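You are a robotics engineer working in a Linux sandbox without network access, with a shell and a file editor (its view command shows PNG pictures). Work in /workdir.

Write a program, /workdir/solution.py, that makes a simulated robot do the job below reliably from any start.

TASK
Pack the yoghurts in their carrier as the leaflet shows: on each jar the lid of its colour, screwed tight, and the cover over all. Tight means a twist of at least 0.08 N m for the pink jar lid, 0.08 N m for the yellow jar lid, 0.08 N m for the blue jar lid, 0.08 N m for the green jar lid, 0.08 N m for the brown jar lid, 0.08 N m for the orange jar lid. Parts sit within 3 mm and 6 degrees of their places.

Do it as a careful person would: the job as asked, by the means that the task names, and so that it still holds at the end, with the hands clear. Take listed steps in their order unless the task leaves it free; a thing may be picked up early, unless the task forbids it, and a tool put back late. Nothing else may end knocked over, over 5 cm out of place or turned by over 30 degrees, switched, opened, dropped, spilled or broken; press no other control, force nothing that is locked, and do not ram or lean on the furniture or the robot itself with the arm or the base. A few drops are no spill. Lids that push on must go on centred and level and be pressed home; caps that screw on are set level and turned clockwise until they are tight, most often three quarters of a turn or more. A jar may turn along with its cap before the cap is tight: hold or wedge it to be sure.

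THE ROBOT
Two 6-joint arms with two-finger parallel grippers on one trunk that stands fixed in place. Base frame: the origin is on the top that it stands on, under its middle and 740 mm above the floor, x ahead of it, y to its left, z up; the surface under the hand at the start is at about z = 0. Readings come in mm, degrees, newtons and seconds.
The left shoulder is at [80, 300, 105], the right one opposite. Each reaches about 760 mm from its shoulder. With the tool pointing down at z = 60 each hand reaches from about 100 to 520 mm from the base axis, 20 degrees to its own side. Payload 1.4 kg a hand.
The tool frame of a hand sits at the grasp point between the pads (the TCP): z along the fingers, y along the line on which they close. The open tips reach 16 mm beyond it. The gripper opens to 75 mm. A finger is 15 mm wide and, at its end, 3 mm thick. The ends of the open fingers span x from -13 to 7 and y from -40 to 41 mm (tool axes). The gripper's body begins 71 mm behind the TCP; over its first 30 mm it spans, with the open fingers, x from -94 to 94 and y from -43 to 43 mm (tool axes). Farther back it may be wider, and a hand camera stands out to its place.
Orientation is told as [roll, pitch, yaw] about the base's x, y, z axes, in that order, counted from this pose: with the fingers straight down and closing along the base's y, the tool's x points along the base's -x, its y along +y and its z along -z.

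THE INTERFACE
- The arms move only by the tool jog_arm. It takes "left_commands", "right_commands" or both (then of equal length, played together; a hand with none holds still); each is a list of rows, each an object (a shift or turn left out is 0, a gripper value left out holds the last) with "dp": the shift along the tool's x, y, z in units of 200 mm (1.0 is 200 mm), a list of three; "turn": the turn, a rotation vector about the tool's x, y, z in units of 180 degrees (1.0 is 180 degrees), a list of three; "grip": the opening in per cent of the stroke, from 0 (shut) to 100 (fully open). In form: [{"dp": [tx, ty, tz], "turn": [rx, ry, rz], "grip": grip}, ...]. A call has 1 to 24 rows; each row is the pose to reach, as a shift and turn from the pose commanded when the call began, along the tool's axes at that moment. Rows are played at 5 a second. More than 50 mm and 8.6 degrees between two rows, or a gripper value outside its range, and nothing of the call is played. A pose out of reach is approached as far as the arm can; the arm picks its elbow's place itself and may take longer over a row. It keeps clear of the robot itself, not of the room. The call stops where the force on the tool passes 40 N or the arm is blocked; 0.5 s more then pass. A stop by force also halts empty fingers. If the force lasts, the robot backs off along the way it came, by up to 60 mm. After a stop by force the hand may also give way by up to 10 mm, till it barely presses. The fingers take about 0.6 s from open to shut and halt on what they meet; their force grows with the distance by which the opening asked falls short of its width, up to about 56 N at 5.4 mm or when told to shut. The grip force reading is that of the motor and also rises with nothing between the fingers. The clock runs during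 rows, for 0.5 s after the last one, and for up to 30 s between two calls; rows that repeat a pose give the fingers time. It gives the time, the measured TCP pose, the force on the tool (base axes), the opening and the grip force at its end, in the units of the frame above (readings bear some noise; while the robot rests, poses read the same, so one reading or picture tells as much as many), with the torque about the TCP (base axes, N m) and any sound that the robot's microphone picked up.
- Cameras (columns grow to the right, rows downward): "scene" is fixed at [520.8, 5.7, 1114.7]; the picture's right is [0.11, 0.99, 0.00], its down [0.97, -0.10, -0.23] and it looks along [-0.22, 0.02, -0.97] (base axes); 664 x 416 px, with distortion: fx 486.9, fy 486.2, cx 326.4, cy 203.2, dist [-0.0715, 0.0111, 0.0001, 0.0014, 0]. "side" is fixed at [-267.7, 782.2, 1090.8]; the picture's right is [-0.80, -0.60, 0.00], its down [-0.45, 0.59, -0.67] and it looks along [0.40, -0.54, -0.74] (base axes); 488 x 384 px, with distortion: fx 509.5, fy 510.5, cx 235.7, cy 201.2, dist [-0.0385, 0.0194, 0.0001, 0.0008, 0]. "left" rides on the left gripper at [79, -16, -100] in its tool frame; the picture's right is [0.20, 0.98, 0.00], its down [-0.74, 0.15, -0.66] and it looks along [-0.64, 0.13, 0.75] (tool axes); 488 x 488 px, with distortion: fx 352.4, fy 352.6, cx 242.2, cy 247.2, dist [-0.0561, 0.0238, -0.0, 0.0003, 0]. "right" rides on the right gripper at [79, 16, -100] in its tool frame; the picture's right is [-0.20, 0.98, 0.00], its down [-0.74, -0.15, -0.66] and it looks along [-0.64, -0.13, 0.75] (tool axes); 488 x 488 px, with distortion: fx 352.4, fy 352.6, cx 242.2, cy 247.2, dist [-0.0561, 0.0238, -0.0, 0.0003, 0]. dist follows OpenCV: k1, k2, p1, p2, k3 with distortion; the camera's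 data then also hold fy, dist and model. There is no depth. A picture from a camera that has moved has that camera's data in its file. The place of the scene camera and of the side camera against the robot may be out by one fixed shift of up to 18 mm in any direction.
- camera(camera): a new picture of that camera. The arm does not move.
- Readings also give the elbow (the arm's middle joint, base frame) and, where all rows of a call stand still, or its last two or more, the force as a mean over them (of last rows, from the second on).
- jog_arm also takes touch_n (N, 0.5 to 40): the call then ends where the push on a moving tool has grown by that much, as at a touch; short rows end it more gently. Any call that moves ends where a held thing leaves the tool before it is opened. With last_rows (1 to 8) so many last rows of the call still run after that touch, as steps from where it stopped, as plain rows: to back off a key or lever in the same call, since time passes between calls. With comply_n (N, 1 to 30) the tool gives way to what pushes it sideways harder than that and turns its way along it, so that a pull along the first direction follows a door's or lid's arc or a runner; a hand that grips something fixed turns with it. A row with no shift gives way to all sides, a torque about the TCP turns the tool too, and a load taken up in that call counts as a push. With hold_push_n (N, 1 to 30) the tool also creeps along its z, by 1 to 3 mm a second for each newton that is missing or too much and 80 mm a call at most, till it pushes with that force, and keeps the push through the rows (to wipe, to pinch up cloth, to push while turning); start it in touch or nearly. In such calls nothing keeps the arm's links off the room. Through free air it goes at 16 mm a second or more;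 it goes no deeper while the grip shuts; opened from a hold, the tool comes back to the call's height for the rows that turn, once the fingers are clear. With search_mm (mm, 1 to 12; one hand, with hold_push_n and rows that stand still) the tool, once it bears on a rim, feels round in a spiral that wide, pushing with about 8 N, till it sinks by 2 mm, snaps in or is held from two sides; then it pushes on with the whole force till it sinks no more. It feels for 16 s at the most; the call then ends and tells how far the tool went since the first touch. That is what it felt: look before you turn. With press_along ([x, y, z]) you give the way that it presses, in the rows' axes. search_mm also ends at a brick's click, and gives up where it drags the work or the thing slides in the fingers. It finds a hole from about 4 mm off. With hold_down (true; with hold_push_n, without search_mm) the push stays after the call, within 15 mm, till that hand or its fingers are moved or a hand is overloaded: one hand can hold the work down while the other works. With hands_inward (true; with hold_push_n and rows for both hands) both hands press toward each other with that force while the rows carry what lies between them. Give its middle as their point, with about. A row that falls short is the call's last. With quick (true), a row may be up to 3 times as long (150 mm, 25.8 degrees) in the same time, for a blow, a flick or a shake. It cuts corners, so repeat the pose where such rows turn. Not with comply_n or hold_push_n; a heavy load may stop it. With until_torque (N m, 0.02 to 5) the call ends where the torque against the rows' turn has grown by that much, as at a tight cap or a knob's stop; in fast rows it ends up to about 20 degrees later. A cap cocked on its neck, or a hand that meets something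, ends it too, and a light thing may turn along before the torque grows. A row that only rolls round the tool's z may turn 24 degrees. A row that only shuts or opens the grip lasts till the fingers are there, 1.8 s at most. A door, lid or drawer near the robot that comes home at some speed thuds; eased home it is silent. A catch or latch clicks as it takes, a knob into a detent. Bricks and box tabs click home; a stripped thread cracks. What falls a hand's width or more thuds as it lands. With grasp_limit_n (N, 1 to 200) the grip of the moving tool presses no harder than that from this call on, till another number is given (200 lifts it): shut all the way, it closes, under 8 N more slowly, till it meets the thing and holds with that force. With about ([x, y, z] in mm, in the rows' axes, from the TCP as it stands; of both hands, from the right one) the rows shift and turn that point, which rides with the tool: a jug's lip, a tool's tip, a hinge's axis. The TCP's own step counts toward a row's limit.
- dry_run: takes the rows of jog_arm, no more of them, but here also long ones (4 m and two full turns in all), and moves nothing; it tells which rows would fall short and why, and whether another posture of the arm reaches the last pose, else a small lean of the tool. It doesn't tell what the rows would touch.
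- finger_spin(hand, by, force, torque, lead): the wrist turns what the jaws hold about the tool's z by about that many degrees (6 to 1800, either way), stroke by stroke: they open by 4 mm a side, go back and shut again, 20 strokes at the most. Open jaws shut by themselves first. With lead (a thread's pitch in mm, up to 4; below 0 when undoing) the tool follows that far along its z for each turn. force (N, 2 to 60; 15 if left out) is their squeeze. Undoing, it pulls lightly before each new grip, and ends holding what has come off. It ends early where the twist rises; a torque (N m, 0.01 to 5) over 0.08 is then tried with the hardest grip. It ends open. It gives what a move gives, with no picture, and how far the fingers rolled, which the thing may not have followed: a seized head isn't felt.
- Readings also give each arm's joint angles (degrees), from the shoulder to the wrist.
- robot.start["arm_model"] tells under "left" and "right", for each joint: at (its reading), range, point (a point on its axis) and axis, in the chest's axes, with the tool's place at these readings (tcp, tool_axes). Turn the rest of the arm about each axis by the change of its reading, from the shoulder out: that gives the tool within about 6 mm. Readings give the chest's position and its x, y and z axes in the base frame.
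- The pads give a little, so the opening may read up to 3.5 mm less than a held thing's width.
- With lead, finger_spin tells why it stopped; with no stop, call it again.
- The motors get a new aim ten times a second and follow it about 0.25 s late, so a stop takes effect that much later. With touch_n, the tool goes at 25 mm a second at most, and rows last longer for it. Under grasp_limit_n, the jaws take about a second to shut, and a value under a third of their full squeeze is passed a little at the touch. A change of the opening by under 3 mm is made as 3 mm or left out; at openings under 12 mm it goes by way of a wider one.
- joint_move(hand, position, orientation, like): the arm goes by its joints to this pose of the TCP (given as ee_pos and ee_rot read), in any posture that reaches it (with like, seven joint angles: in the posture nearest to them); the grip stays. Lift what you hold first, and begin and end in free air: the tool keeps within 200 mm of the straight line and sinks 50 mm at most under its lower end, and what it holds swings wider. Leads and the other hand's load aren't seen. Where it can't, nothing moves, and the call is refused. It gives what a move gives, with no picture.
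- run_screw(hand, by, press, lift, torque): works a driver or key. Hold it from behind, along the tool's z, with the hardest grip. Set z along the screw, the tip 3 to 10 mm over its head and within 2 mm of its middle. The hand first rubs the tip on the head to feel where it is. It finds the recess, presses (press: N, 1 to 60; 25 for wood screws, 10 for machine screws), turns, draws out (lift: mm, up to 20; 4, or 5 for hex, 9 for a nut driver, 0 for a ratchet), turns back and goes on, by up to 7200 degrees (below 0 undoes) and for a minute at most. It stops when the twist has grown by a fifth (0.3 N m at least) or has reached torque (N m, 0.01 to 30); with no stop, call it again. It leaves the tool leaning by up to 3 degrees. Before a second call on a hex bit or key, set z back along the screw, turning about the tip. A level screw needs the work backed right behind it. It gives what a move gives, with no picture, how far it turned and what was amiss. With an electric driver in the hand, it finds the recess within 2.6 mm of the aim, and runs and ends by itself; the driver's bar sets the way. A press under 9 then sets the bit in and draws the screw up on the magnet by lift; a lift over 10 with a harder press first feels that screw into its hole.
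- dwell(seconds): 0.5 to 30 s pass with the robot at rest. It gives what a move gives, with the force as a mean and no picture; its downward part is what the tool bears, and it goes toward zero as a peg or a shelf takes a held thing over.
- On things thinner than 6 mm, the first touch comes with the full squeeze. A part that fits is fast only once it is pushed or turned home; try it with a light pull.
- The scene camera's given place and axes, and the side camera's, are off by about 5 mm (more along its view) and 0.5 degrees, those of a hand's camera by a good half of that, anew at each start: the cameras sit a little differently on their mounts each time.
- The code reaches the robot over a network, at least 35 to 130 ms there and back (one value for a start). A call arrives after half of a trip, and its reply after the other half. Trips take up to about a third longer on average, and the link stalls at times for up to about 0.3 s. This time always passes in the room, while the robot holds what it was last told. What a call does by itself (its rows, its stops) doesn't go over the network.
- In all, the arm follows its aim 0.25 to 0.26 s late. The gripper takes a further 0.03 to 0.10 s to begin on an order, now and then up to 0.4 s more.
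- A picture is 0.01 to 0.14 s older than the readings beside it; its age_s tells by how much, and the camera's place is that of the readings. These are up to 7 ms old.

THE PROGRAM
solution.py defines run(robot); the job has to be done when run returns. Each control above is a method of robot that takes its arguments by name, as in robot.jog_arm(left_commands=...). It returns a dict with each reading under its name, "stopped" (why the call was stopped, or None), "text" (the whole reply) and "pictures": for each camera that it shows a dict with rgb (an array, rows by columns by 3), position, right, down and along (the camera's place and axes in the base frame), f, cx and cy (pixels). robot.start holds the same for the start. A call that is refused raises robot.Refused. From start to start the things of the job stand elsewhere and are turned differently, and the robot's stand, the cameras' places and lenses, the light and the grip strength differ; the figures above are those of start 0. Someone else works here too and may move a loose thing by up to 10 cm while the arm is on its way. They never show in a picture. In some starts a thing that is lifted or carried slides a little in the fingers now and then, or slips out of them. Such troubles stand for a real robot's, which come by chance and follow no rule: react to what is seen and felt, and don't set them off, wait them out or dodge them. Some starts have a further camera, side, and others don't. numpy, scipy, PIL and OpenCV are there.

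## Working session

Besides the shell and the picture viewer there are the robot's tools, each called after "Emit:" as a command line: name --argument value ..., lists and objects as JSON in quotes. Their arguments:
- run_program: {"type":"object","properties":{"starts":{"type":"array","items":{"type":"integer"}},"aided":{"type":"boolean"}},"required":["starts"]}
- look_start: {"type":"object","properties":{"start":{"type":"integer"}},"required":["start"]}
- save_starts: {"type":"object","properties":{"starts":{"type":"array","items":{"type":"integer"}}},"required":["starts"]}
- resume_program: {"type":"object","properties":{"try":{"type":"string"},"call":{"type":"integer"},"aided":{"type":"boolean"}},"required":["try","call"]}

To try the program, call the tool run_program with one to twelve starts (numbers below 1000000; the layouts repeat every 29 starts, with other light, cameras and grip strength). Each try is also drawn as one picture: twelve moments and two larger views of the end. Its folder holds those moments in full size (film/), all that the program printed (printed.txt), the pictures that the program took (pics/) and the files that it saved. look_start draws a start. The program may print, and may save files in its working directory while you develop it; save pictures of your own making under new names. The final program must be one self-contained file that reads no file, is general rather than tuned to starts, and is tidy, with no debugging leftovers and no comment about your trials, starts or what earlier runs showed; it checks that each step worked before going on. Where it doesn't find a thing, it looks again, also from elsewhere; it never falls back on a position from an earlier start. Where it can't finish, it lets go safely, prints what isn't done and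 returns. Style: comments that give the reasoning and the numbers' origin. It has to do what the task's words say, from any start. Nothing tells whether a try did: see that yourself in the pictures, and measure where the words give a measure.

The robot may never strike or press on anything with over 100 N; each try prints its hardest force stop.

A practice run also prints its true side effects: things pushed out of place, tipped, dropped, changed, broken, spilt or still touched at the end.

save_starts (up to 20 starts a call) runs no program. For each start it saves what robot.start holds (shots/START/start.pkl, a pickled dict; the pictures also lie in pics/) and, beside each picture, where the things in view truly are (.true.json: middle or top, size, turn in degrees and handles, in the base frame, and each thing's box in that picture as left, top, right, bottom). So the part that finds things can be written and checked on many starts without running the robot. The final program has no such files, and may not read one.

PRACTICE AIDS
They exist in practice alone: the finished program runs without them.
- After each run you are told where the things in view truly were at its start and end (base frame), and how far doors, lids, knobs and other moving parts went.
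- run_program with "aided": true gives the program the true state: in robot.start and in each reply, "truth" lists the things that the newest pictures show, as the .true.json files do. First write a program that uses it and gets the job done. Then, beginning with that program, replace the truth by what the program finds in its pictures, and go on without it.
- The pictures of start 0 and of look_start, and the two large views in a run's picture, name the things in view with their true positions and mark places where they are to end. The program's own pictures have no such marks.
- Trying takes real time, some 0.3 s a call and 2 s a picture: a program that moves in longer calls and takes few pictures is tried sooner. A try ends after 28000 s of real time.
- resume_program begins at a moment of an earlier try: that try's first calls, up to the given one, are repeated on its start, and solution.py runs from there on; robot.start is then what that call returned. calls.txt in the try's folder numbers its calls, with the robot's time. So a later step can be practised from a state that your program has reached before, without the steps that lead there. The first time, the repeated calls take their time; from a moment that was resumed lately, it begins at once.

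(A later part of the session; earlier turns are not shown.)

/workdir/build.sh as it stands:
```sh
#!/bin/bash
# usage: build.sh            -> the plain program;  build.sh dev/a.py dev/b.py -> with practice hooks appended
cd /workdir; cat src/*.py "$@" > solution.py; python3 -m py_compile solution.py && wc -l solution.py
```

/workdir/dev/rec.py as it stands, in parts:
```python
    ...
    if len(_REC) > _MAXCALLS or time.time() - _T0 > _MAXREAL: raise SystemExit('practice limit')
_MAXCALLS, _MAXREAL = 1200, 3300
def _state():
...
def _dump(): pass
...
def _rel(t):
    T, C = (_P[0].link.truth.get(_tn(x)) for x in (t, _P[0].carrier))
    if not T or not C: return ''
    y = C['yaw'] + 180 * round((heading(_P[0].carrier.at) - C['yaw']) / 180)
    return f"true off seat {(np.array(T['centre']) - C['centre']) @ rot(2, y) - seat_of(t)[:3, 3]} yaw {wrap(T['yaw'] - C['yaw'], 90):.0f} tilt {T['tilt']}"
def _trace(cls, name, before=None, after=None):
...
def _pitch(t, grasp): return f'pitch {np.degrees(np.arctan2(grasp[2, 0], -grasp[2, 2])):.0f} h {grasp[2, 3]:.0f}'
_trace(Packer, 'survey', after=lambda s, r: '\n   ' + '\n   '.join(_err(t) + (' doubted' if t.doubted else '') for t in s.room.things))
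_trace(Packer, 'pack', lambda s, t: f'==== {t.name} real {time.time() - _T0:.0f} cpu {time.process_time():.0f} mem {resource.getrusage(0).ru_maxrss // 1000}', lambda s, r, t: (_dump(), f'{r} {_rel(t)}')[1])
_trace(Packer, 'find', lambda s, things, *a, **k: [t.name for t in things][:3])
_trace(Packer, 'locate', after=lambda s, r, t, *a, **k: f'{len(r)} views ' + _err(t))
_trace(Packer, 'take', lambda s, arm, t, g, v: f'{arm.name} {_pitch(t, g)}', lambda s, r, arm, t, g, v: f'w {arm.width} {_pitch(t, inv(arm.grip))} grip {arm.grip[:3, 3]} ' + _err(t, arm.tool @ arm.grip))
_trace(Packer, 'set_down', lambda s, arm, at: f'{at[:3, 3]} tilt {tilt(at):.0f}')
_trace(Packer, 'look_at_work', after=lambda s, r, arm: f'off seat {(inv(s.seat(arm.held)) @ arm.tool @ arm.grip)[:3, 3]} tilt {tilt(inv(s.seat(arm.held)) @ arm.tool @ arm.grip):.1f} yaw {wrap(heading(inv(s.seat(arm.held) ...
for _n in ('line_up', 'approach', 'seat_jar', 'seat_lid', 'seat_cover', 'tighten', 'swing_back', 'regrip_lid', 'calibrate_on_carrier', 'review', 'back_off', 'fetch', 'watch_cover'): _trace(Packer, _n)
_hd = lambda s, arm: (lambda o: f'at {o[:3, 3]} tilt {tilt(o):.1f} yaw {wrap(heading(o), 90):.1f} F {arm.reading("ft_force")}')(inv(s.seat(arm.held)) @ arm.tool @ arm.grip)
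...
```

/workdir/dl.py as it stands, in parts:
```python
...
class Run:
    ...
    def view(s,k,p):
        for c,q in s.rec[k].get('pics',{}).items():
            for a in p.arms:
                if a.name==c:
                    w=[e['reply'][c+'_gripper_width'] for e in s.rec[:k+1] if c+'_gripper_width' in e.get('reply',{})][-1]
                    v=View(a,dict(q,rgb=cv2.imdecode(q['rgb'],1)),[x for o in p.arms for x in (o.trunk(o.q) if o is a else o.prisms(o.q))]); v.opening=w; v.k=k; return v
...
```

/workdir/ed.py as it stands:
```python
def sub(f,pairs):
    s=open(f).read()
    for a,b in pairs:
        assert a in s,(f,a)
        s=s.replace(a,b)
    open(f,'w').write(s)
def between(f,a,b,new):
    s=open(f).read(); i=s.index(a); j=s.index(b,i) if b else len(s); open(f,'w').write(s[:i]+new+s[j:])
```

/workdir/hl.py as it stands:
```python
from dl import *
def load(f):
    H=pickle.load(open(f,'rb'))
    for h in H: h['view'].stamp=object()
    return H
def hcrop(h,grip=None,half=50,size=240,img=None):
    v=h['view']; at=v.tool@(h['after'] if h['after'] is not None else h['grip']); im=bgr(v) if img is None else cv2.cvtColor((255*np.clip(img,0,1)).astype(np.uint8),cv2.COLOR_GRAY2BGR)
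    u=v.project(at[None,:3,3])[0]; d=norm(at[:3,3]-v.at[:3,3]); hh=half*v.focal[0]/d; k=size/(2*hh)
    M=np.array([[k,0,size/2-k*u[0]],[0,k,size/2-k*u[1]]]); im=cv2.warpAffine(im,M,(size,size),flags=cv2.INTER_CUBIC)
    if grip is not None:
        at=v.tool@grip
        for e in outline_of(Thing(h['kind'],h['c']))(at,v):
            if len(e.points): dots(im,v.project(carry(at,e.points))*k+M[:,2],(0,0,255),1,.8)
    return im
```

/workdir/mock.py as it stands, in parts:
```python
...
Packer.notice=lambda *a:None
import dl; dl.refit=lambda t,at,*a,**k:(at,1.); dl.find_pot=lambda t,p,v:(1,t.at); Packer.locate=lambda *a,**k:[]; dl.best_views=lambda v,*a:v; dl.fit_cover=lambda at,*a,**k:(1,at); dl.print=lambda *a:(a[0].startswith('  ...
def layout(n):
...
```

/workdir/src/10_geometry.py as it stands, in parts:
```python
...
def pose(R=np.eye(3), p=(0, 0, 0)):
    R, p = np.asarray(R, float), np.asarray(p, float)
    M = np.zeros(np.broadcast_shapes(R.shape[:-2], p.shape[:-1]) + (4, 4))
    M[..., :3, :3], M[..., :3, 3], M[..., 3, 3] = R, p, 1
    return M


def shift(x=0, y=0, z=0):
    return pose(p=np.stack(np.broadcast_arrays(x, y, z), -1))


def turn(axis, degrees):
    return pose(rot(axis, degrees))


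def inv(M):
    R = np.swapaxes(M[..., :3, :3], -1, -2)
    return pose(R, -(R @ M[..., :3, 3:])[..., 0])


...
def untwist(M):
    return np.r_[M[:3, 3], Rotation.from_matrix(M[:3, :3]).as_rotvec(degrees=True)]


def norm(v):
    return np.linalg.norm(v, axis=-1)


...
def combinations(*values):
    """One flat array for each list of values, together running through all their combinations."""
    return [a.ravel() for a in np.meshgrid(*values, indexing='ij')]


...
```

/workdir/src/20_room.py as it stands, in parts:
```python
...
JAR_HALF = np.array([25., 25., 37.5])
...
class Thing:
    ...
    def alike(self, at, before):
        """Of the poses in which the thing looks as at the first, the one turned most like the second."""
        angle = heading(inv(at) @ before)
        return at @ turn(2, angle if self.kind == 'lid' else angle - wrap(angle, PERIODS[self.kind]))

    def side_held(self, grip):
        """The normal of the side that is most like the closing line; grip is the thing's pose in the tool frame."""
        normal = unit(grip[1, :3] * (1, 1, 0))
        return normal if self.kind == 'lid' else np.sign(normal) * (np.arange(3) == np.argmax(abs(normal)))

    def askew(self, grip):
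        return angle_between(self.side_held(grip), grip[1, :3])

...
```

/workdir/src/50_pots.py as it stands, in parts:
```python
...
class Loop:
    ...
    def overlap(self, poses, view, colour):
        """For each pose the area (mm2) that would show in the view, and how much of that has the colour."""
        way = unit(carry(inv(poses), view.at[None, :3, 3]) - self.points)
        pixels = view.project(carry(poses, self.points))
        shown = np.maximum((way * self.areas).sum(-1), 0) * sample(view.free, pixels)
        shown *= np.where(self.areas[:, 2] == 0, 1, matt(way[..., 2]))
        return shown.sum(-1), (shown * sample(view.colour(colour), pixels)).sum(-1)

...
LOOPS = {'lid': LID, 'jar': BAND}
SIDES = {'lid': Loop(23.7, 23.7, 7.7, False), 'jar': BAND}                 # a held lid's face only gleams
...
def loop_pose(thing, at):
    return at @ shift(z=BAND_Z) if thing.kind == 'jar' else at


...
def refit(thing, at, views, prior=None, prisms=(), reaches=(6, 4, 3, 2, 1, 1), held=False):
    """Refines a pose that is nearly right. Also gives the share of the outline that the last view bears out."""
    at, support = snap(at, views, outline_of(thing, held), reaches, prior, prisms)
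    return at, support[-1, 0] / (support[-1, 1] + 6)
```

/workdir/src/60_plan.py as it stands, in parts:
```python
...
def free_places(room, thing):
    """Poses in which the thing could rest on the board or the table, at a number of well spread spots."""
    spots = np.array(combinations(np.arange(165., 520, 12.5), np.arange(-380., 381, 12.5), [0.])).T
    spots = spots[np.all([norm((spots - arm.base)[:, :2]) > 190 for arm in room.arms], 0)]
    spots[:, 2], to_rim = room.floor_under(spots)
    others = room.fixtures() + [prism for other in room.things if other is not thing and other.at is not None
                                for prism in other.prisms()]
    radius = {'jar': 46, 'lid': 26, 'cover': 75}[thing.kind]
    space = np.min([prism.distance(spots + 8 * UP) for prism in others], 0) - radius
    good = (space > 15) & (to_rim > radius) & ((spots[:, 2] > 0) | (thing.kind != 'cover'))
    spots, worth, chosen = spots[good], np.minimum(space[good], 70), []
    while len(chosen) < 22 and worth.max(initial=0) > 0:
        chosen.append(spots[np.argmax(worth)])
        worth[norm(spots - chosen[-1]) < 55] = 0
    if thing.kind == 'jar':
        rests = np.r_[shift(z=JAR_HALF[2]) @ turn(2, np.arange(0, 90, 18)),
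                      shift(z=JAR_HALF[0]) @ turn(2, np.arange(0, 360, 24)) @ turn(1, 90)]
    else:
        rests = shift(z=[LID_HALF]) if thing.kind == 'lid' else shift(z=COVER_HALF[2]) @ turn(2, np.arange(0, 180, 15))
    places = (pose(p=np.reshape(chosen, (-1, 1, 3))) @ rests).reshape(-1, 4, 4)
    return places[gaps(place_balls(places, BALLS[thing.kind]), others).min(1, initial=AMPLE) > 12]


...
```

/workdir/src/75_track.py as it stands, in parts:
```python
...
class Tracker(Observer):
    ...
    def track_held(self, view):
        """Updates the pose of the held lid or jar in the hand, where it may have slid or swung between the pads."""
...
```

View /workdir/m211.png

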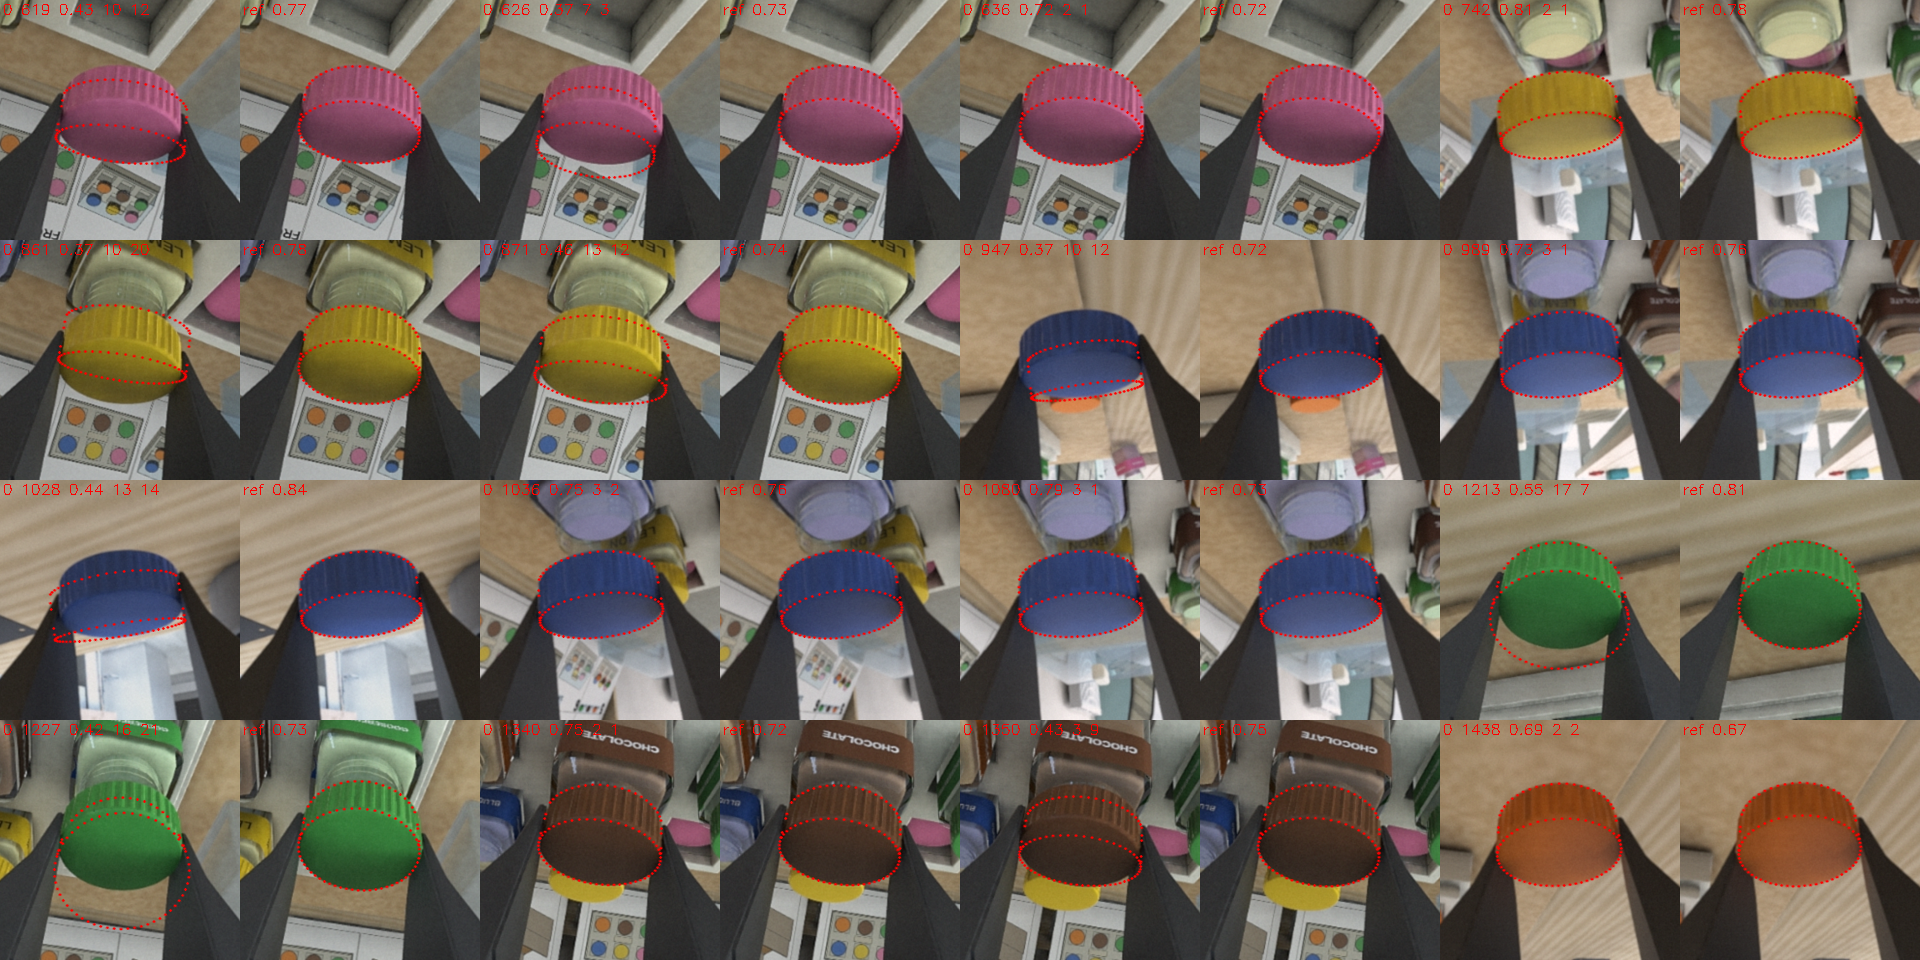

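View /workdir/m212.png

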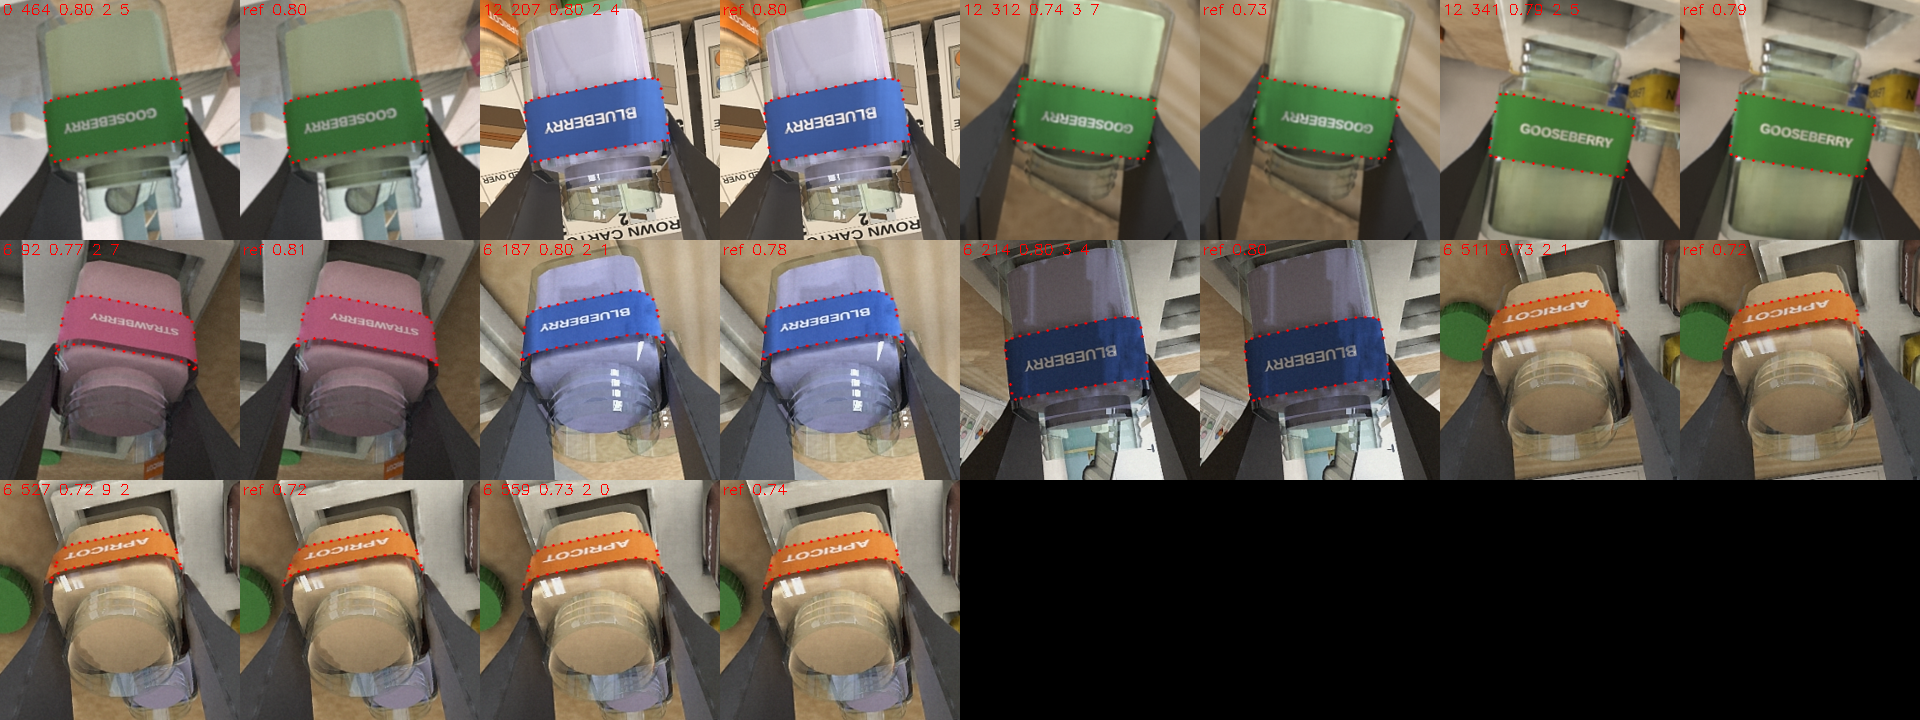

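```bash
cd /workdir && python3 - <<'E'
from ed import *
between('src/75_track.py','    def track_held','    def track_cover','''    def track_held(self, view):
        """Updates the pose of the held lid or jar in the hand, where it may have slid or swung between the pads."""
        arm, thing = view.arm, view.arm.held
        across, play = (thing.side_held(arm.grip), 1.5) if arm.holds_squarely else (arm.grip[1, :3], 8)

        def colour_at(grips, loops):
            return np.array(loops[thing.kind].overlap(loop_pose(thing, view.tool @ grips), view, thing.colour))

        def fit(grip, reaches):
            def between_pads(poses):
                now = inv(view.tool) @ poses
                return np.c_[now[:, 1, 3] / 1.5, np.degrees(now[:, 1, :3] - across) / play,
                             (now[:, :3, 3] - grip[:3, 3]) / 5, np.degrees(now[:, :3, 2] - grip[:3, 2]) / 5]

            at, share = refit(thing, view.tool @ grip, [view], between_pads, reaches=reaches, held=True)
            shown, coloured = colour_at(inv(view.tool) @ at, SIDES)
            return share * coloured / (shown + 30), inv(view.tool) @ at

        worth, grip = fit(arm.grip, (3, 2, 1.5, 1, 1))
        if worth < .65:
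            slips = np.array(combinations(*[np.arange(-21, 22, 3)] * 2, np.arange(-40, 41, 8)))
            grips = shift(slips[0], 0, slips[1]) @ pose(p=arm.grip[:3, 3]) @ turn(1, slips[2]) @ pose(arm.grip[:3, :3])
            nearer = norm(arm.grip[:3, 3] - view.eye[:3, 3]) / norm(grips[:, :3, 3] - view.eye[:3, 3])
            gain = nearer ** 2 * ([-.5, 1] @ (colour_at(grips, SIDES) + colour_at(grips, LOOPS)))
            gain -= [1, 1, .25] @ slips ** 2 / 12
            fits = [(worth + .03, grip)]
            for _ in range(7):
                best = np.argmax(gain)
                fits.append(fit(grips[best], (4, 3, 2, 1, 1)))
                gain[[1, 1, .2] @ (slips - slips[:, [best]]) ** 2 < 40] = -np.inf
            worth, grip = max(fits, key=lambda fit: fit[0])
        if norm(untwist(inv(grip) @ arm.grip)[:5]) > 3:         # the prior has held it back
            worth, grip = max((worth - .05, grip), fit(grip, (3, 2, 1, 1)), key=lambda fit: fit[0])
        if worth > .5:
            arm.grip = thing.alike(grip, arm.grip)
        self.worth = worth
        return worth > .5

''')
E
(python3 a24.py jar 4 m214.png > o2.txt 2>&1 &) ; time python3 a24.py lid 3 m213.png; cat o2.txt
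```

```text
pink 14 worth [0.03 0.7  0.77] d0 9.9 bad 1 2 med [0.53 0.21 0.3  0.19]
yellow 18 worth [0.67 0.73 0.75] d0 6.4 bad 1 0 med [0.3  0.11 0.35 0.14]
blue 12 worth [0.   0.73 0.76] d0 4.2 bad 1 1 med [0.28 0.08 0.22 0.07]
green 6 worth [0.76 0.76 0.8 ] d0 13.1 bad 0 0 med [0.24 0.09 0.22 0.1 ]
brown 3 worth [0.67 0.7  0.74] d0 4.3 bad 1 1 med [0.18 0.15 0.56 0.19]
orange 6 worth [0.71 0.75 0.79] d0 3.8 bad 0 2 med [0.06 0.06 0.39 0.17]
yellow 4 worth [0.8 0.8 0.8] d0 3.5 bad 0 0 med [0.09 0.07 0.12 0.1 ]
blue 8 worth [0.8 0.8 0.8] d0 4.1 bad 0 0 med [0.21 0.08 0.27 0.25]
green 14 worth [0.73 0.76 0.79] d0 3.9 bad 0 0 med [0.19 0.13 0.17 0.14]
brown 5 worth [0.72 0.73 0.76] d0 2.3 bad 0 0 med [0.14 0.05 0.12 0.14]
orange 7 worth [0.67 0.72 0.74] d0 2.0 bad 0 1 med [0.67 0.29 1.12 0.41]
pink 2 worth [0.81 0.81 0.82] d0 2.1 bad 0 1 med [0.16 0.09 1.24 3.65]
real	2m46.642s
user	1m21.350s
sys	0m5.900s
```

View /workdir/m213.png

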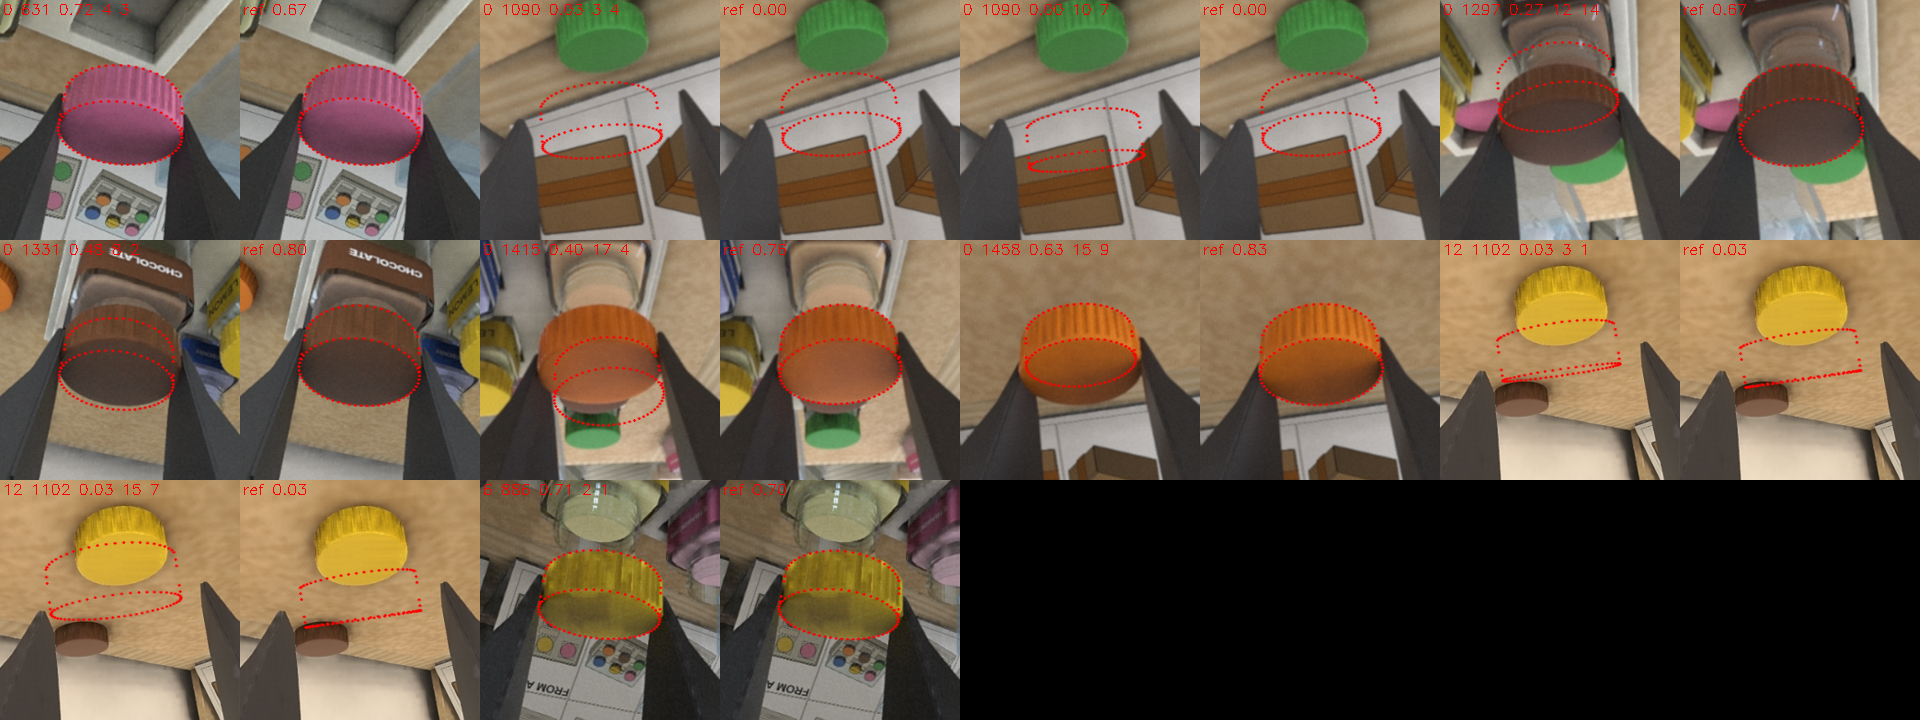

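```bash
cd /workdir && python3 - <<'E'
from ed import *
sub('src/75_track.py',[("""            fits = [(worth + .03, grip)]
            for _ in range(7):
                best = np.argmax(gain)
                fits.append(fit(grips[best], (4, 3, 2, 1, 1)))
                gain[[1, 1, .2] @ (slips - slips[:, [best]]) ** 2 < 40] = -np.inf
            worth, grip = max(fits, key=lambda fit: fit[0])
""","""            worth += .03
            for count in range(24):
                best = np.argmax(gain)
                gain[[1, 1, .2] @ (slips - slips[:, [best]]) ** 2 < 50] = -np.inf
                worth, grip = max((worth, grip), fit(grips[best], (4, 3, 2, 1, 1)), key=lambda fit: fit[0])
                if worth > .72 - count / 200:
                    break
""")])
sub('dev/rec.py',[("_MAXCALLS, _MAXREAL = 1200, 3300","_MAXCALLS, _MAXREAL = 1300, 3300"),
("for _n in ('line_up',","_trace(Packer, 'track_held', after=lambda s, r, v: '' if s.worth > .65 else f'worth {s.worth:.2f}')\n_trace(Packer, 'make_room', lambda s, t, k: t.name)\nfor _n in ('line_up',"),
("lambda s, arm, t, g, v: f'{arm.name} {_pitch(t, g)}'","lambda s, arm, t, g, v: f'{arm.name} {_pitch(t, g)} askew {t.askew(inv(g)):.0f}'"),
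("(_dump(), f'{r} {_rel(t)}')[1]","f'{t.done} {_rel(t)}'")])
E
./build.sh dev/rec.py; timeout 300 python3 mock.py 2
```

```text
2660 solution.py
2 pi:l0[is no place for the pink jar] FAIL [227. 354.  51.] 1 ye:[is no place for the pink jar] FAIL [ 446. -329.   50.] 0 bl:[is no place for the pink jar] FAIL [153.  49.  39.] 0 gr:[is no place for the pink jar] FAIL [ 584. -258.   42.] 54 br:[is no place for the pink jar] FAIL [155. 292.  40.] 0 or:[is no place for the pink jar] FAIL [ 490. -141.   47.] 1 pi:[is no place for the pink jar] FAIL [555.  27.  15.] 18 ye:[is no place for the pink jar] FAIL [ 211. -168.   24.] 1 bl:[is no place for the pink jar] FAIL [ 220. -386.   21.] 20 gr:[is no place for the pink jar] FAIL [506. -57.  20.] 0 br:[is no place for the pink jar] FAIL [ 400. -170.   20.] 0 or:[is no place for the pink jar] FAIL [ 167. -273.   13.] 1 C:[is no place for the pink jar] FAIL [395. 320.  54.] 0 | 207s
```

```bash
cd /workdir && python3 - <<'E'
from ed import *
sub('src/60_plan.py',[("""                      shift(z=JAR_HALF[0]) @ turn(2, np.arange(0, 360, 24)) @ turn(1, 90)]""","""                      shift(z=JAR_HALF[0]) @ turn(2, np.arange(0, 360, 24)) @ turn(1, 90),
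                      shift(z=JAR_HALF[2]) @ turn(2, [0, 45]) @ turn(1, 180)]       # only if it is held that way up""")])
sub('mock.py',[("import dl; ","import dl; dl.mouth_up=lambda *a:.05; ")])
E
./build.sh dev/rec.py; timeout 300 python3 mock.py 2
```

```text
2661 solution.py
2 pi:l0 ye:r15 bl:r15 gr:r90~15>(328,-292,t90)r60 br:l45>(252,220,t0)l0 or:r15 pi:l40 ye:r20 bl:r50 gr:l30 br:r20 or:r0>(228,-205,t0)r10 C:l24 | 23s
```

Emit:
run_program --starts '[2,4,11,14,15,19,25,28]' --aided true

```text
start 2: the program ran to its end; ended at 1196 s after 748 calls; force stops 0; side effects: none; picture: runs/016_start2/film.png
truly, at the start (base frame, mm): yoghurt carrier middle [318.0, 24.0, 30.0], turned -92.0 degrees; pink yoghurt jar middle [231.0, 352.0, 50.0], turned 170.0 degrees; yellow yoghurt jar middle [448.0, -330.0, 50.0], turned -164.0 degrees; blue yoghurt jar middle [157.0, 47.0, 38.0], turned -108.0 degrees; green yoghurt jar middle [587.0, -258.0, 45.0], turned 120.0 degrees; brown yoghurt jar middle [158.0, 292.0, 38.0], turned 69.0 degrees; orange yoghurt jar middle [491.0, -141.0, 50.0], turned 77.0 degrees; carrier cover middle [398.0, 322.0, 56.0], turned 93.0 degrees; pink jar lid middle [559.0, 26.0, 15.0], turned -71.0 degrees; yellow jar lid middle [215.0, -168.0, 20.0], turned -78.0 degrees; blue jar lid middle [223.0, -389.0, 15.0], turned -132.0 degrees; green jar lid middle [509.0, -58.0, 20.0], turned -110.0 degrees; brown jar lid middle [402.0, -170.0, 20.0], turned -54.0 degrees; orange jar lid middle [171.0, -274.0, 8.0], turned -37.0 degrees; jar board middle [372.0, 26.0, 6.0], turned -90.0 degrees; yoghurt leaflet middle [707.0, 253.0, 133.0], turned -90.0 degrees
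truly, at the end (base frame, mm): yoghurt carrier middle [318.0, 24.0, 30.0], turned -92.0 degrees; pink yoghurt jar middle [361.0, 100.0, 56.0], turned 90.0 degrees; yellow yoghurt jar middle [359.0, 24.0, 56.0], turned 179.0 degrees; blue yoghurt jar middle [355.0, -53.0, 56.0], turned -89.0 degrees; green yoghurt jar middle [281.0, 101.0, 56.0], turned 88.0 degrees; brown yoghurt jar middle [278.0, 26.0, 56.0], turned 179.0 degrees; orange yoghurt jar middle [276.0, -50.0, 56.0], turned 89.0 degrees; carrier cover middle [398.0, 322.0, 56.0], turned 93.0 degrees; pink jar lid middle [361.0, 100.0, 88.0], turned -133.0 degrees; yellow jar lid middle [359.0, 24.0, 88.0], turned 169.0 degrees; blue jar lid middle [355.0, -53.0, 88.0], turned -156.0 degrees; green jar lid middle [281.0, 101.0, 88.0], turned -127.0 degrees; brown jar lid middle [278.0, 26.0, 88.0], turned -101.0 degrees; orange jar lid middle [171.0, -274.0, 8.0], turned -37.0 degrees; jar board middle [372.0, 26.0, 6.0], turned -90.0 degrees

start 4: the program ran to its end; ended at 1452 s after 798 calls; force stops 0; side effects: none; picture: runs/016_start4/film.png
truly, at the start (base frame, mm): yoghurt carrier middle [352.0, 42.0, 30.0], turned -90.0 degrees; pink yoghurt jar middle [232.0, 391.0, 50.0], turned -50.0 degrees; yellow yoghurt jar middle [585.0, -163.0, 39.0], turned 163.0 degrees; blue yoghurt jar middle [223.0, 172.0, 50.0], turned 87.0 degrees; green yoghurt jar middle [386.0, -139.0, 50.0], turned -29.0 degrees; brown yoghurt jar middle [195.0, 280.0, 50.0], turned -163.0 degrees; orange yoghurt jar middle [573.0, 152.0, 25.0], turned 54.0 degrees; carrier cover middle [461.0, 290.0, 56.0], turned 176.0 degrees; pink jar lid middle [490.0, -9.0, 20.0], turned 176.0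 degrees; yellow jar lid middle [283.0, -368.0, 16.0], turned -6.0 degrees; blue jar lid middle [183.0, -323.0, 18.0], turned 53.0 degrees; green jar lid middle [529.0, -262.0, 20.0], turned -20.0 degrees; brown jar lid middle [355.0, -328.0, 20.0], turned -11.0 degrees; orange jar lid middle [200.0, -92.0, 20.0], turned -22.0 degrees; jar board middle [362.0, 42.0, 6.0], turned -90.0 degrees; yoghurt leaflet middle [702.0, 244.0, 133.0], turned -90.0 degrees
truly, at the end (base frame, mm): yoghurt carrier middle [352.0, 42.0, 30.0], turned -90.0 degrees; pink yoghurt jar middle [392.0, 118.0, 56.0], turned -177.0 degrees; yellow yoghurt jar middle [392.0, 43.0, 56.0], turned 0.0 degrees; blue yoghurt jar middle [392.0, -33.0, 56.0], turned 1.0 degrees; green yoghurt jar middle [311.0, 117.0, 56.0], turned 0.0 degrees; brown yoghurt jar middle [312.0, 43.0, 56.0], turned -178.0 degrees; orange yoghurt jar middle [311.0, -33.0, 56.0], turned -91.0 degrees; carrier cover middle [351.0, 41.0, 82.0], turned 90.0 degrees; pink jar lid middle [392.0, 118.0, 88.0], turned 105.0 degrees; yellow jar lid middle [392.0, 43.0, 88.0], turned 68.0 degrees; blue jar lid middle [392.0, -33.0, 88.0], turned -74.0 degrees; green jar lid middle [311.0, 117.0, 88.0], turned -172.0 degrees; brown jar lid middle [312.0, 43.0, 88.0], turned -6.0 degrees; orange jar lid middle [311.0, -33.0, 88.0], turned 115.0 degrees; jar board middle [362.0, 42.0, 6.0], turned -90.0 degrees

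start 11: the program ran to its end; ended at 932 s after 544 calls; force stops 0; side effects: yog pink lid is still touched; picture: runs/016_start11/film.png
truly, at the start (base frame, mm): yoghurt carrier middle [362.0, 26.0, 30.0], turned -90.0 degrees; pink yoghurt jar middle [160.0, 118.0, 38.0], turned 178.0 degrees; yellow yoghurt jar middle [451.0, -141.0, 50.0], turned 65.0 degrees; blue yoghurt jar middle [247.0, 236.0, 50.0], turned -22.0 degrees; green yoghurt jar middle [484.0, -411.0, 41.0], turned -63.0 degrees; brown yoghurt jar middle [144.0, 421.0, 25.0], turned -8.0 degrees; orange yoghurt jar middle [372.0, -264.0, 50.0], turned 60.0 degrees; carrier cover middle [447.0, 269.0, 56.0], turned 10.0 degrees; pink jar lid middle [554.0, -21.0, 16.0], turned -8.0 degrees; yellow jar lid middle [157.0, -81.0, 8.0], turned 20.0 degrees; blue jar lid middle [292.0, -145.0, 20.0], turned 23.0 degrees; green jar lid middle [380.0, -372.0, 20.0], turned -13.0 degrees; brown jar lid middle [550.0, -133.0, 17.0], turned 172.0 degrees; orange jar lid middle [221.0, 42.0, 20.0], turned 128.0 degrees; jar board middle [372.0, 26.0, 6.0], turned -90.0 degrees; yoghurt leaflet middle [701.0, 244.0, 133.0], turned -90.0 degrees
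truly, at the end (base frame, mm): yoghurt carrier middle [362.0, 26.0, 30.0], turned -90.0 degrees; pink yoghurt jar middle [402.0, 102.0, 56.0], turned 179.0 degrees; yellow yoghurt jar middle [403.0, 25.0, 56.0], turned 90.0 degrees; blue yoghurt jar middle [403.0, -50.0, 56.0], turned -90.0 degrees; green yoghurt jar middle [322.0, 103.0, 56.0], turned 0.0 degrees; brown yoghurt jar middle [323.0, 27.0, 56.0], turned -89.0 degrees; orange yoghurt jar middle [322.0, -50.0, 56.0], turned 91.0 degrees; carrier cover middle [447.0, 269.0, 56.0], turned 10.0 degrees; pink jar lid middle [401.0, 111.0, 175.0], turned -21.0 degrees; yellow jar lid middle [157.0, -81.0, 8.0], turned 20.0 degrees; blue jar lid middle [292.0, -145.0, 20.0], turned 23.0 degrees; green jar lid middle [380.0, -372.0, 20.0], turned -13.0 degrees; brown jar lid middle [551.0, -133.0, 17.0], turned 172.0 degrees; orange jar lid middle [221.0, 42.0, 20.0], turned 128.0 degrees; jar board middle [372.0, 26.0, 6.0], turned -90.0 degrees; yoghurt leaflet middle [701.0, 244.0, 133.0], turned -90.0 degrees

start 14: the program ran to its end; ended at 1163 s after 600 calls; force stops 0; side effects: none; picture: runs/016_start14/film.png
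truly, at the start (base frame, mm): yoghurt carrier middle [367.0, 50.0, 30.0], turned -91.0 degrees; pink yoghurt jar middle [219.0, 398.0, 50.0], turned -42.0 degrees; yellow yoghurt jar middle [545.0, 57.0, 50.0], turned -62.0 degrees; blue yoghurt jar middle [178.0, 109.0, 38.0], turned 11.0 degrees; green yoghurt jar middle [495.0, -405.0, 25.0], turned 154.0 degrees; brown yoghurt jar middle [242.0, 215.0, 50.0], turned -69.0 degrees; orange yoghurt jar middle [528.0, -100.0, 50.0], turned 78.0 degrees; carrier cover middle [422.0, 396.0, 56.0], turned 11.0 degrees; pink jar lid middle [361.0, -332.0, 20.0], turned 103.0 degrees; yellow jar lid middle [265.0, -217.0, 20.0], turned -177.0 degrees; blue jar lid middle [210.0, -26.0, 20.0], turned 39.0 degrees; green jar lid middle [440.0, -295.0, 20.0], turned -68.0 degrees; brown jar lid middle [528.0, -252.0, 20.0], turned 97.0 degrees; orange jar lid middle [171.0, -135.0, 8.0], turned -71.0 degrees; jar board middle [377.0, 50.0, 6.0], turned -91.0 degrees; yoghurt leaflet middle [701.0, 244.0, 133.0], turned -90.0 degrees
truly, at the end (base frame, mm): yoghurt carrier middle [367.0, 50.0, 30.0], turned -91.0 degrees; pink yoghurt jar middle [407.0, 125.0, 56.0], turned -1.0 degrees; yellow yoghurt jar middle [406.0, 50.0, 56.0], turned -91.0 degrees; blue yoghurt jar middle [405.0, -26.0, 56.0], turned -90.0 degrees; green yoghurt jar middle [328.0, 128.0, 56.0], turned -1.0 degrees; brown yoghurt jar middle [326.0, 51.0, 56.0], turned -89.0 degrees; orange yoghurt jar middle [325.0, -26.0, 56.0], turned 90.0 degrees; carrier cover middle [367.0, 49.0, 82.0], turned -91.0 degrees; pink jar lid middle [407.0, 125.0, 88.0], turned -153.0 degrees; yellow jar lid middle [406.0, 50.0, 88.0], turned 109.0 degrees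; blue jar lid middle [405.0, -26.0, 88.0], turned -38.0 degrees; green jar lid middle [328.0, 128.0, 88.0], turned -61.0 degrees; brown jar lid middle [326.0, 51.0, 88.0], turned 80.0 degrees; orange jar lid middle [325.0, -26.0, 88.0], turned -80.0 degrees; jar board middle [377.0, 50.0, 6.0], turned -91.0 degrees

start 15: the program ran to its end; ended at 1541 s after 855 calls; force stops 0; side effects: none; picture: runs/016_start15/film.png
truly, at the start (base frame, mm): yoghurt carrier middle [364.0, 28.0, 30.0], turned -90.0 degrees; pink yoghurt jar middle [143.0, 365.0, 25.0], turned 26.0 degrees; yellow yoghurt jar middle [588.0, -82.0, 45.0], turned 62.0 degrees; blue yoghurt jar middle [160.0, 139.0, 38.0], turned 50.0 degrees; green yoghurt jar middle [517.0, -357.0, 50.0], turned -64.0 degrees; brown yoghurt jar middle [170.0, 256.0, 42.0], turned 49.0 degrees; orange yoghurt jar middle [585.0, -213.0, 39.0], turned -172.0 degrees; carrier cover middle [446.0, 300.0, 56.0], turned -90.0 degrees; pink jar lid middle [345.0, -152.0, 20.0], turned 4.0 degrees; yellow jar lid middle [198.0, -219.0, 18.0], turned -172.0 degrees; blue jar lid middle [188.0, 24.0, 15.0], turned 122.0 degrees; green jar lid middle [403.0, -255.0, 20.0], turned 42.0 degrees; brown jar lid middle [386.0, -368.0, 20.0], turned -121.0 degrees; orange jar lid middle [284.0, -358.0, 20.0], turned -176.0 degrees; jar board middle [374.0, 28.0, 6.0], turned -90.0 degrees; yoghurt leaflet middle [695.0, 249.0, 133.0], turned -93.0 degrees
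truly, at the end (base frame, mm): yoghurt carrier middle [365.0, 28.0, 30.0], turned -90.0 degrees; pink yoghurt jar middle [406.0, 104.0, 56.0], turned 0.0 degrees; yellow yoghurt jar middle [406.0, 27.0, 56.0], turned 90.0 degrees; blue yoghurt jar middle [404.0, -48.0, 56.0], turned 0.0 degrees; green yoghurt jar middle [325.0, 105.0, 56.0], turned 91.0 degrees; brown yoghurt jar middle [324.0, 29.0, 56.0], turned 180.0 degrees; orange yoghurt jar middle [324.0, -49.0, 56.0], turned -90.0 degrees; carrier cover middle [365.0, 29.0, 82.0], turned -90.0 degrees; pink jar lid middle [406.0, 104.0, 88.0], turned -40.0 degrees; yellow jar lid middle [406.0, 27.0, 88.0], turned -168.0 degrees; blue jar lid middle [404.0, -48.0, 88.0], turned 38.0 degrees; green jar lid middle [325.0, 105.0, 88.0], turned 36.0 degrees; brown jar lid middle [324.0, 29.0, 88.0], turned -30.0 degrees; orange jar lid middle [324.0, -49.0, 88.0], turned -164.0 degrees; jar board middle [375.0, 28.0, 6.0], turned -90.0 degrees

start 19: the program ran to its end; ended at 1361 s after 700 calls; force stops 0; side effects: none; picture: runs/016_start19/film.png
truly, at the start (base frame, mm): yoghurt carrier middle [352.0, 24.0, 30.0], turned -91.0 degrees; pink yoghurt jar middle [139.0, 260.0, 25.0], turned 10.0 degrees; yellow yoghurt jar middle [583.0, -315.0, 38.0], turned -92.0 degrees; blue yoghurt jar middle [157.0, -12.0, 42.0], turned 152.0 degrees; green yoghurt jar middle [427.0, -364.0, 50.0], turned -71.0 degrees; brown yoghurt jar middle [271.0, 235.0, 50.0], turned -65.0 degrees; orange yoghurt jar middle [509.0, 8.0, 50.0], turned -139.0 degrees; carrier cover middle [438.0, 294.0, 56.0], turned -91.0 degrees; pink jar lid middle [328.0, -338.0, 20.0], turned 164.0 degrees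; yellow jar lid middle [162.0, -252.0, 14.0], turned 148.0 degrees; blue jar lid middle [215.0, -387.0, 16.0], turned 121.0 degrees; green jar lid middle [478.0, -103.0, 20.0], turned -58.0 degrees; brown jar lid middle [443.0, -241.0, 20.0], turned -50.0 degrees; orange jar lid middle [185.0, 105.0, 17.0], turned -82.0 degrees; yoghurt leaflet middle [692.0, 252.0, 133.0], turned -90.0 degrees; jar board middle [362.0, 24.0, 6.0], turned -91.0 degrees
truly, at the end (base frame, mm): yoghurt carrier middle [352.0, 24.0, 30.0], turned -91.0 degrees; pink yoghurt jar middle [393.0, 100.0, 56.0], turned 90.0 degrees; yellow yoghurt jar middle [392.0, 23.0, 56.0], turned 2.0 degrees; blue yoghurt jar middle [391.0, -52.0, 56.0], turned -90.0 degrees; green yoghurt jar middle [313.0, 102.0, 56.0], turned 0.0 degrees; brown yoghurt jar middle [312.0, 25.0, 56.0], turned -89.0 degrees; orange yoghurt jar middle [311.0, -51.0, 56.0], turned -179.0 degrees; carrier cover middle [352.0, 25.0, 82.0], turned -91.0 degrees; pink jar lid middle [393.0, 100.0, 88.0], turned 145.0 degrees; yellow jar lid middle [392.0, 23.0, 88.0], turned -159.0 degrees; blue jar lid middle [391.0, -52.0, 88.0], turned -154.0 degrees; green jar lid middle [313.0, 102.0, 88.0], turned -67.0 degrees; brown jar lid middle [312.0, 25.0, 88.0], turned -104.0 degrees; orange jar lid middle [311.0, -51.0, 88.0], turned 161.0 degrees; jar board middle [362.0, 24.0, 6.0], turned -91.0 degrees

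start 25: the program ran to its end; ended at 1829 s after 905 calls; force stops 0; side effects: none; picture: runs/016_start25/film.png
truly, at the start (base frame, mm): yoghurt carrier middle [411.0, 42.0, 30.0], turned 86.0 degrees; pink yoghurt jar middle [143.0, 396.0, 30.0], turned 96.0 degrees; yellow yoghurt jar middle [470.0, -236.0, 50.0], turned -91.0 degrees; blue yoghurt jar middle [145.0, 76.0, 25.0], turned 106.0 degrees; green yoghurt jar middle [472.0, -391.0, 44.0], turned 123.0 degrees; brown yoghurt jar middle [299.0, 291.0, 50.0], turned -63.0 degrees; orange yoghurt jar middle [426.0, -142.0, 50.0], turned 98.0 degrees; carrier cover middle [448.0, 306.0, 56.0], turned -91.0 degrees; pink jar lid middle [546.0, -283.0, 18.0], turned -64.0 degrees; yellow jar lid middle [170.0, -124.0, 8.0], turned -77.0 degrees; blue jar lid middle [182.0, -231.0, 15.0], turned -76.0 degrees; green jar lid middle [511.0, -163.0, 20.0], turned 124.0 degrees; brown jar lid middle [361.0, -357.0, 20.0], turned -80.0 degrees; orange jar lid middle [245.0, -154.0, 20.0], turned 54.0 degrees; jar board middle [374.0, 35.0, 6.0], turned -91.0 degrees; yoghurt leaflet middle [701.0, 244.0, 133.0], turned -90.0 degrees
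truly, at the end (base frame, mm): yoghurt carrier middle [411.0, 42.0, 30.0], turned 86.0 degrees; pink yoghurt jar middle [458.0, 114.0, 56.0], turned -94.0 degrees; yellow yoghurt jar middle [452.0, 39.0, 56.0], turned -4.0 degrees; blue yoghurt jar middle [446.0, -36.0, 56.0], turned -4.0 degrees; green yoghurt jar middle [378.0, 119.0, 56.0], turned 176.0 degrees; brown yoghurt jar middle [371.0, 45.0, 56.0], turned -95.0 degrees; orange yoghurt jar middle [366.0, -30.0, 56.0], turned -4.0 degrees; carrier cover middle [411.0, 41.0, 82.0], turned -94.0 degrees; pink jar lid middle [458.0, 114.0, 88.0], turned 88.0 degrees; yellow jar lid middle [452.0, 39.0, 88.0], turned -120.0 degrees; blue jar lid middle [446.0, -36.0, 88.0], turned -36.0 degrees; green jar lid middle [378.0, 119.0, 88.0], turned -36.0 degrees; brown jar lid middle [371.0, 45.0, 88.0], turned -84.0 degrees; orange jar lid middle [366.0, -30.0, 88.0], turned 102.0 degrees; jar board middle [374.0, 35.0, 6.0], turned -91.0 degrees

start 28: the program ran to its end; ended at 1866 s after 714 calls; force stops 0; side effects: yog cover is still touched; picture: runs/016_start28/film.png
truly, at the start (base frame, mm): yoghurt carrier middle [370.0, 38.0, 30.0], turned -90.0 degrees; pink yoghurt jar middle [274.0, 435.0, 50.0], turned -22.0 degrees; yellow yoghurt jar middle [508.0, -144.0, 50.0], turned -91.0 degrees; blue yoghurt jar middle [179.0, 190.0, 43.0], turned -148.0 degrees; green yoghurt jar middle [548.0, -334.0, 50.0], turned 119.0 degrees; brown yoghurt jar middle [245.0, 342.0, 50.0], turned 77.0 degrees; orange yoghurt jar middle [587.0, -86.0, 41.0], turned -104.0 degrees; carrier cover middle [457.0, 323.0, 56.0], turned 111.0 degrees; pink jar lid middle [379.0, -152.0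, 20.0], turned -90.0 degrees; yellow jar lid middle [307.0, -180.0, 20.0], turned -79.0 degrees; blue jar lid middle [202.0, -200.0, 18.0], turned 42.0 degrees; green jar lid middle [556.0, -228.0, 17.0], turned -21.0 degrees; brown jar lid middle [362.0, -262.0, 20.0], turned 121.0 degrees; orange jar lid middle [195.0, -295.0, 16.0], turned 89.0 degrees; jar board middle [380.0, 38.0, 6.0], turned -90.0 degrees; carton leaflet middle [701.0, -192.0, 133.0], turned -90.0 degrees
truly, at the end (base frame, mm): yoghurt carrier middle [370.0, 38.0, 30.0], turned -90.0 degrees; pink yoghurt jar middle [410.0, 114.0, 56.0], turned -178.0 degrees; yellow yoghurt jar middle [410.0, 38.0, 56.0], turned 2.0 degrees; blue yoghurt jar middle [410.0, -38.0, 56.0], turned 91.0 degrees; green yoghurt jar middle [330.0, 115.0, 56.0], turned -87.0 degrees; brown yoghurt jar middle [329.0, 39.0, 56.0], turned -90.0 degrees; orange yoghurt jar middle [330.0, -37.0, 56.0], turned -88.0 degrees; carrier cover middle [359.0, 44.0, 159.0], turned 89.0 degrees; pink jar lid middle [410.0, 114.0, 88.0], turned -123.0 degrees; yellow jar lid middle [410.0, 38.0, 88.0], turned -136.0 degrees; blue jar lid middle [410.0, -38.0, 88.0], turned 25.0 degrees; green jar lid middle [330.0, 115.0, 88.0], turned -26.0 degrees; brown jar lid middle [329.0, 39.0, 88.0], turned 167.0 degrees; orange jar lid middle [330.0, -37.0, 88.0], turned 131.0 degrees; jar board middle [380.0, 38.0, 6.0], turned -90.0 degrees; carton leaflet middle [701.0, -192.0, 133.0], turned -90.0 degrees
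```

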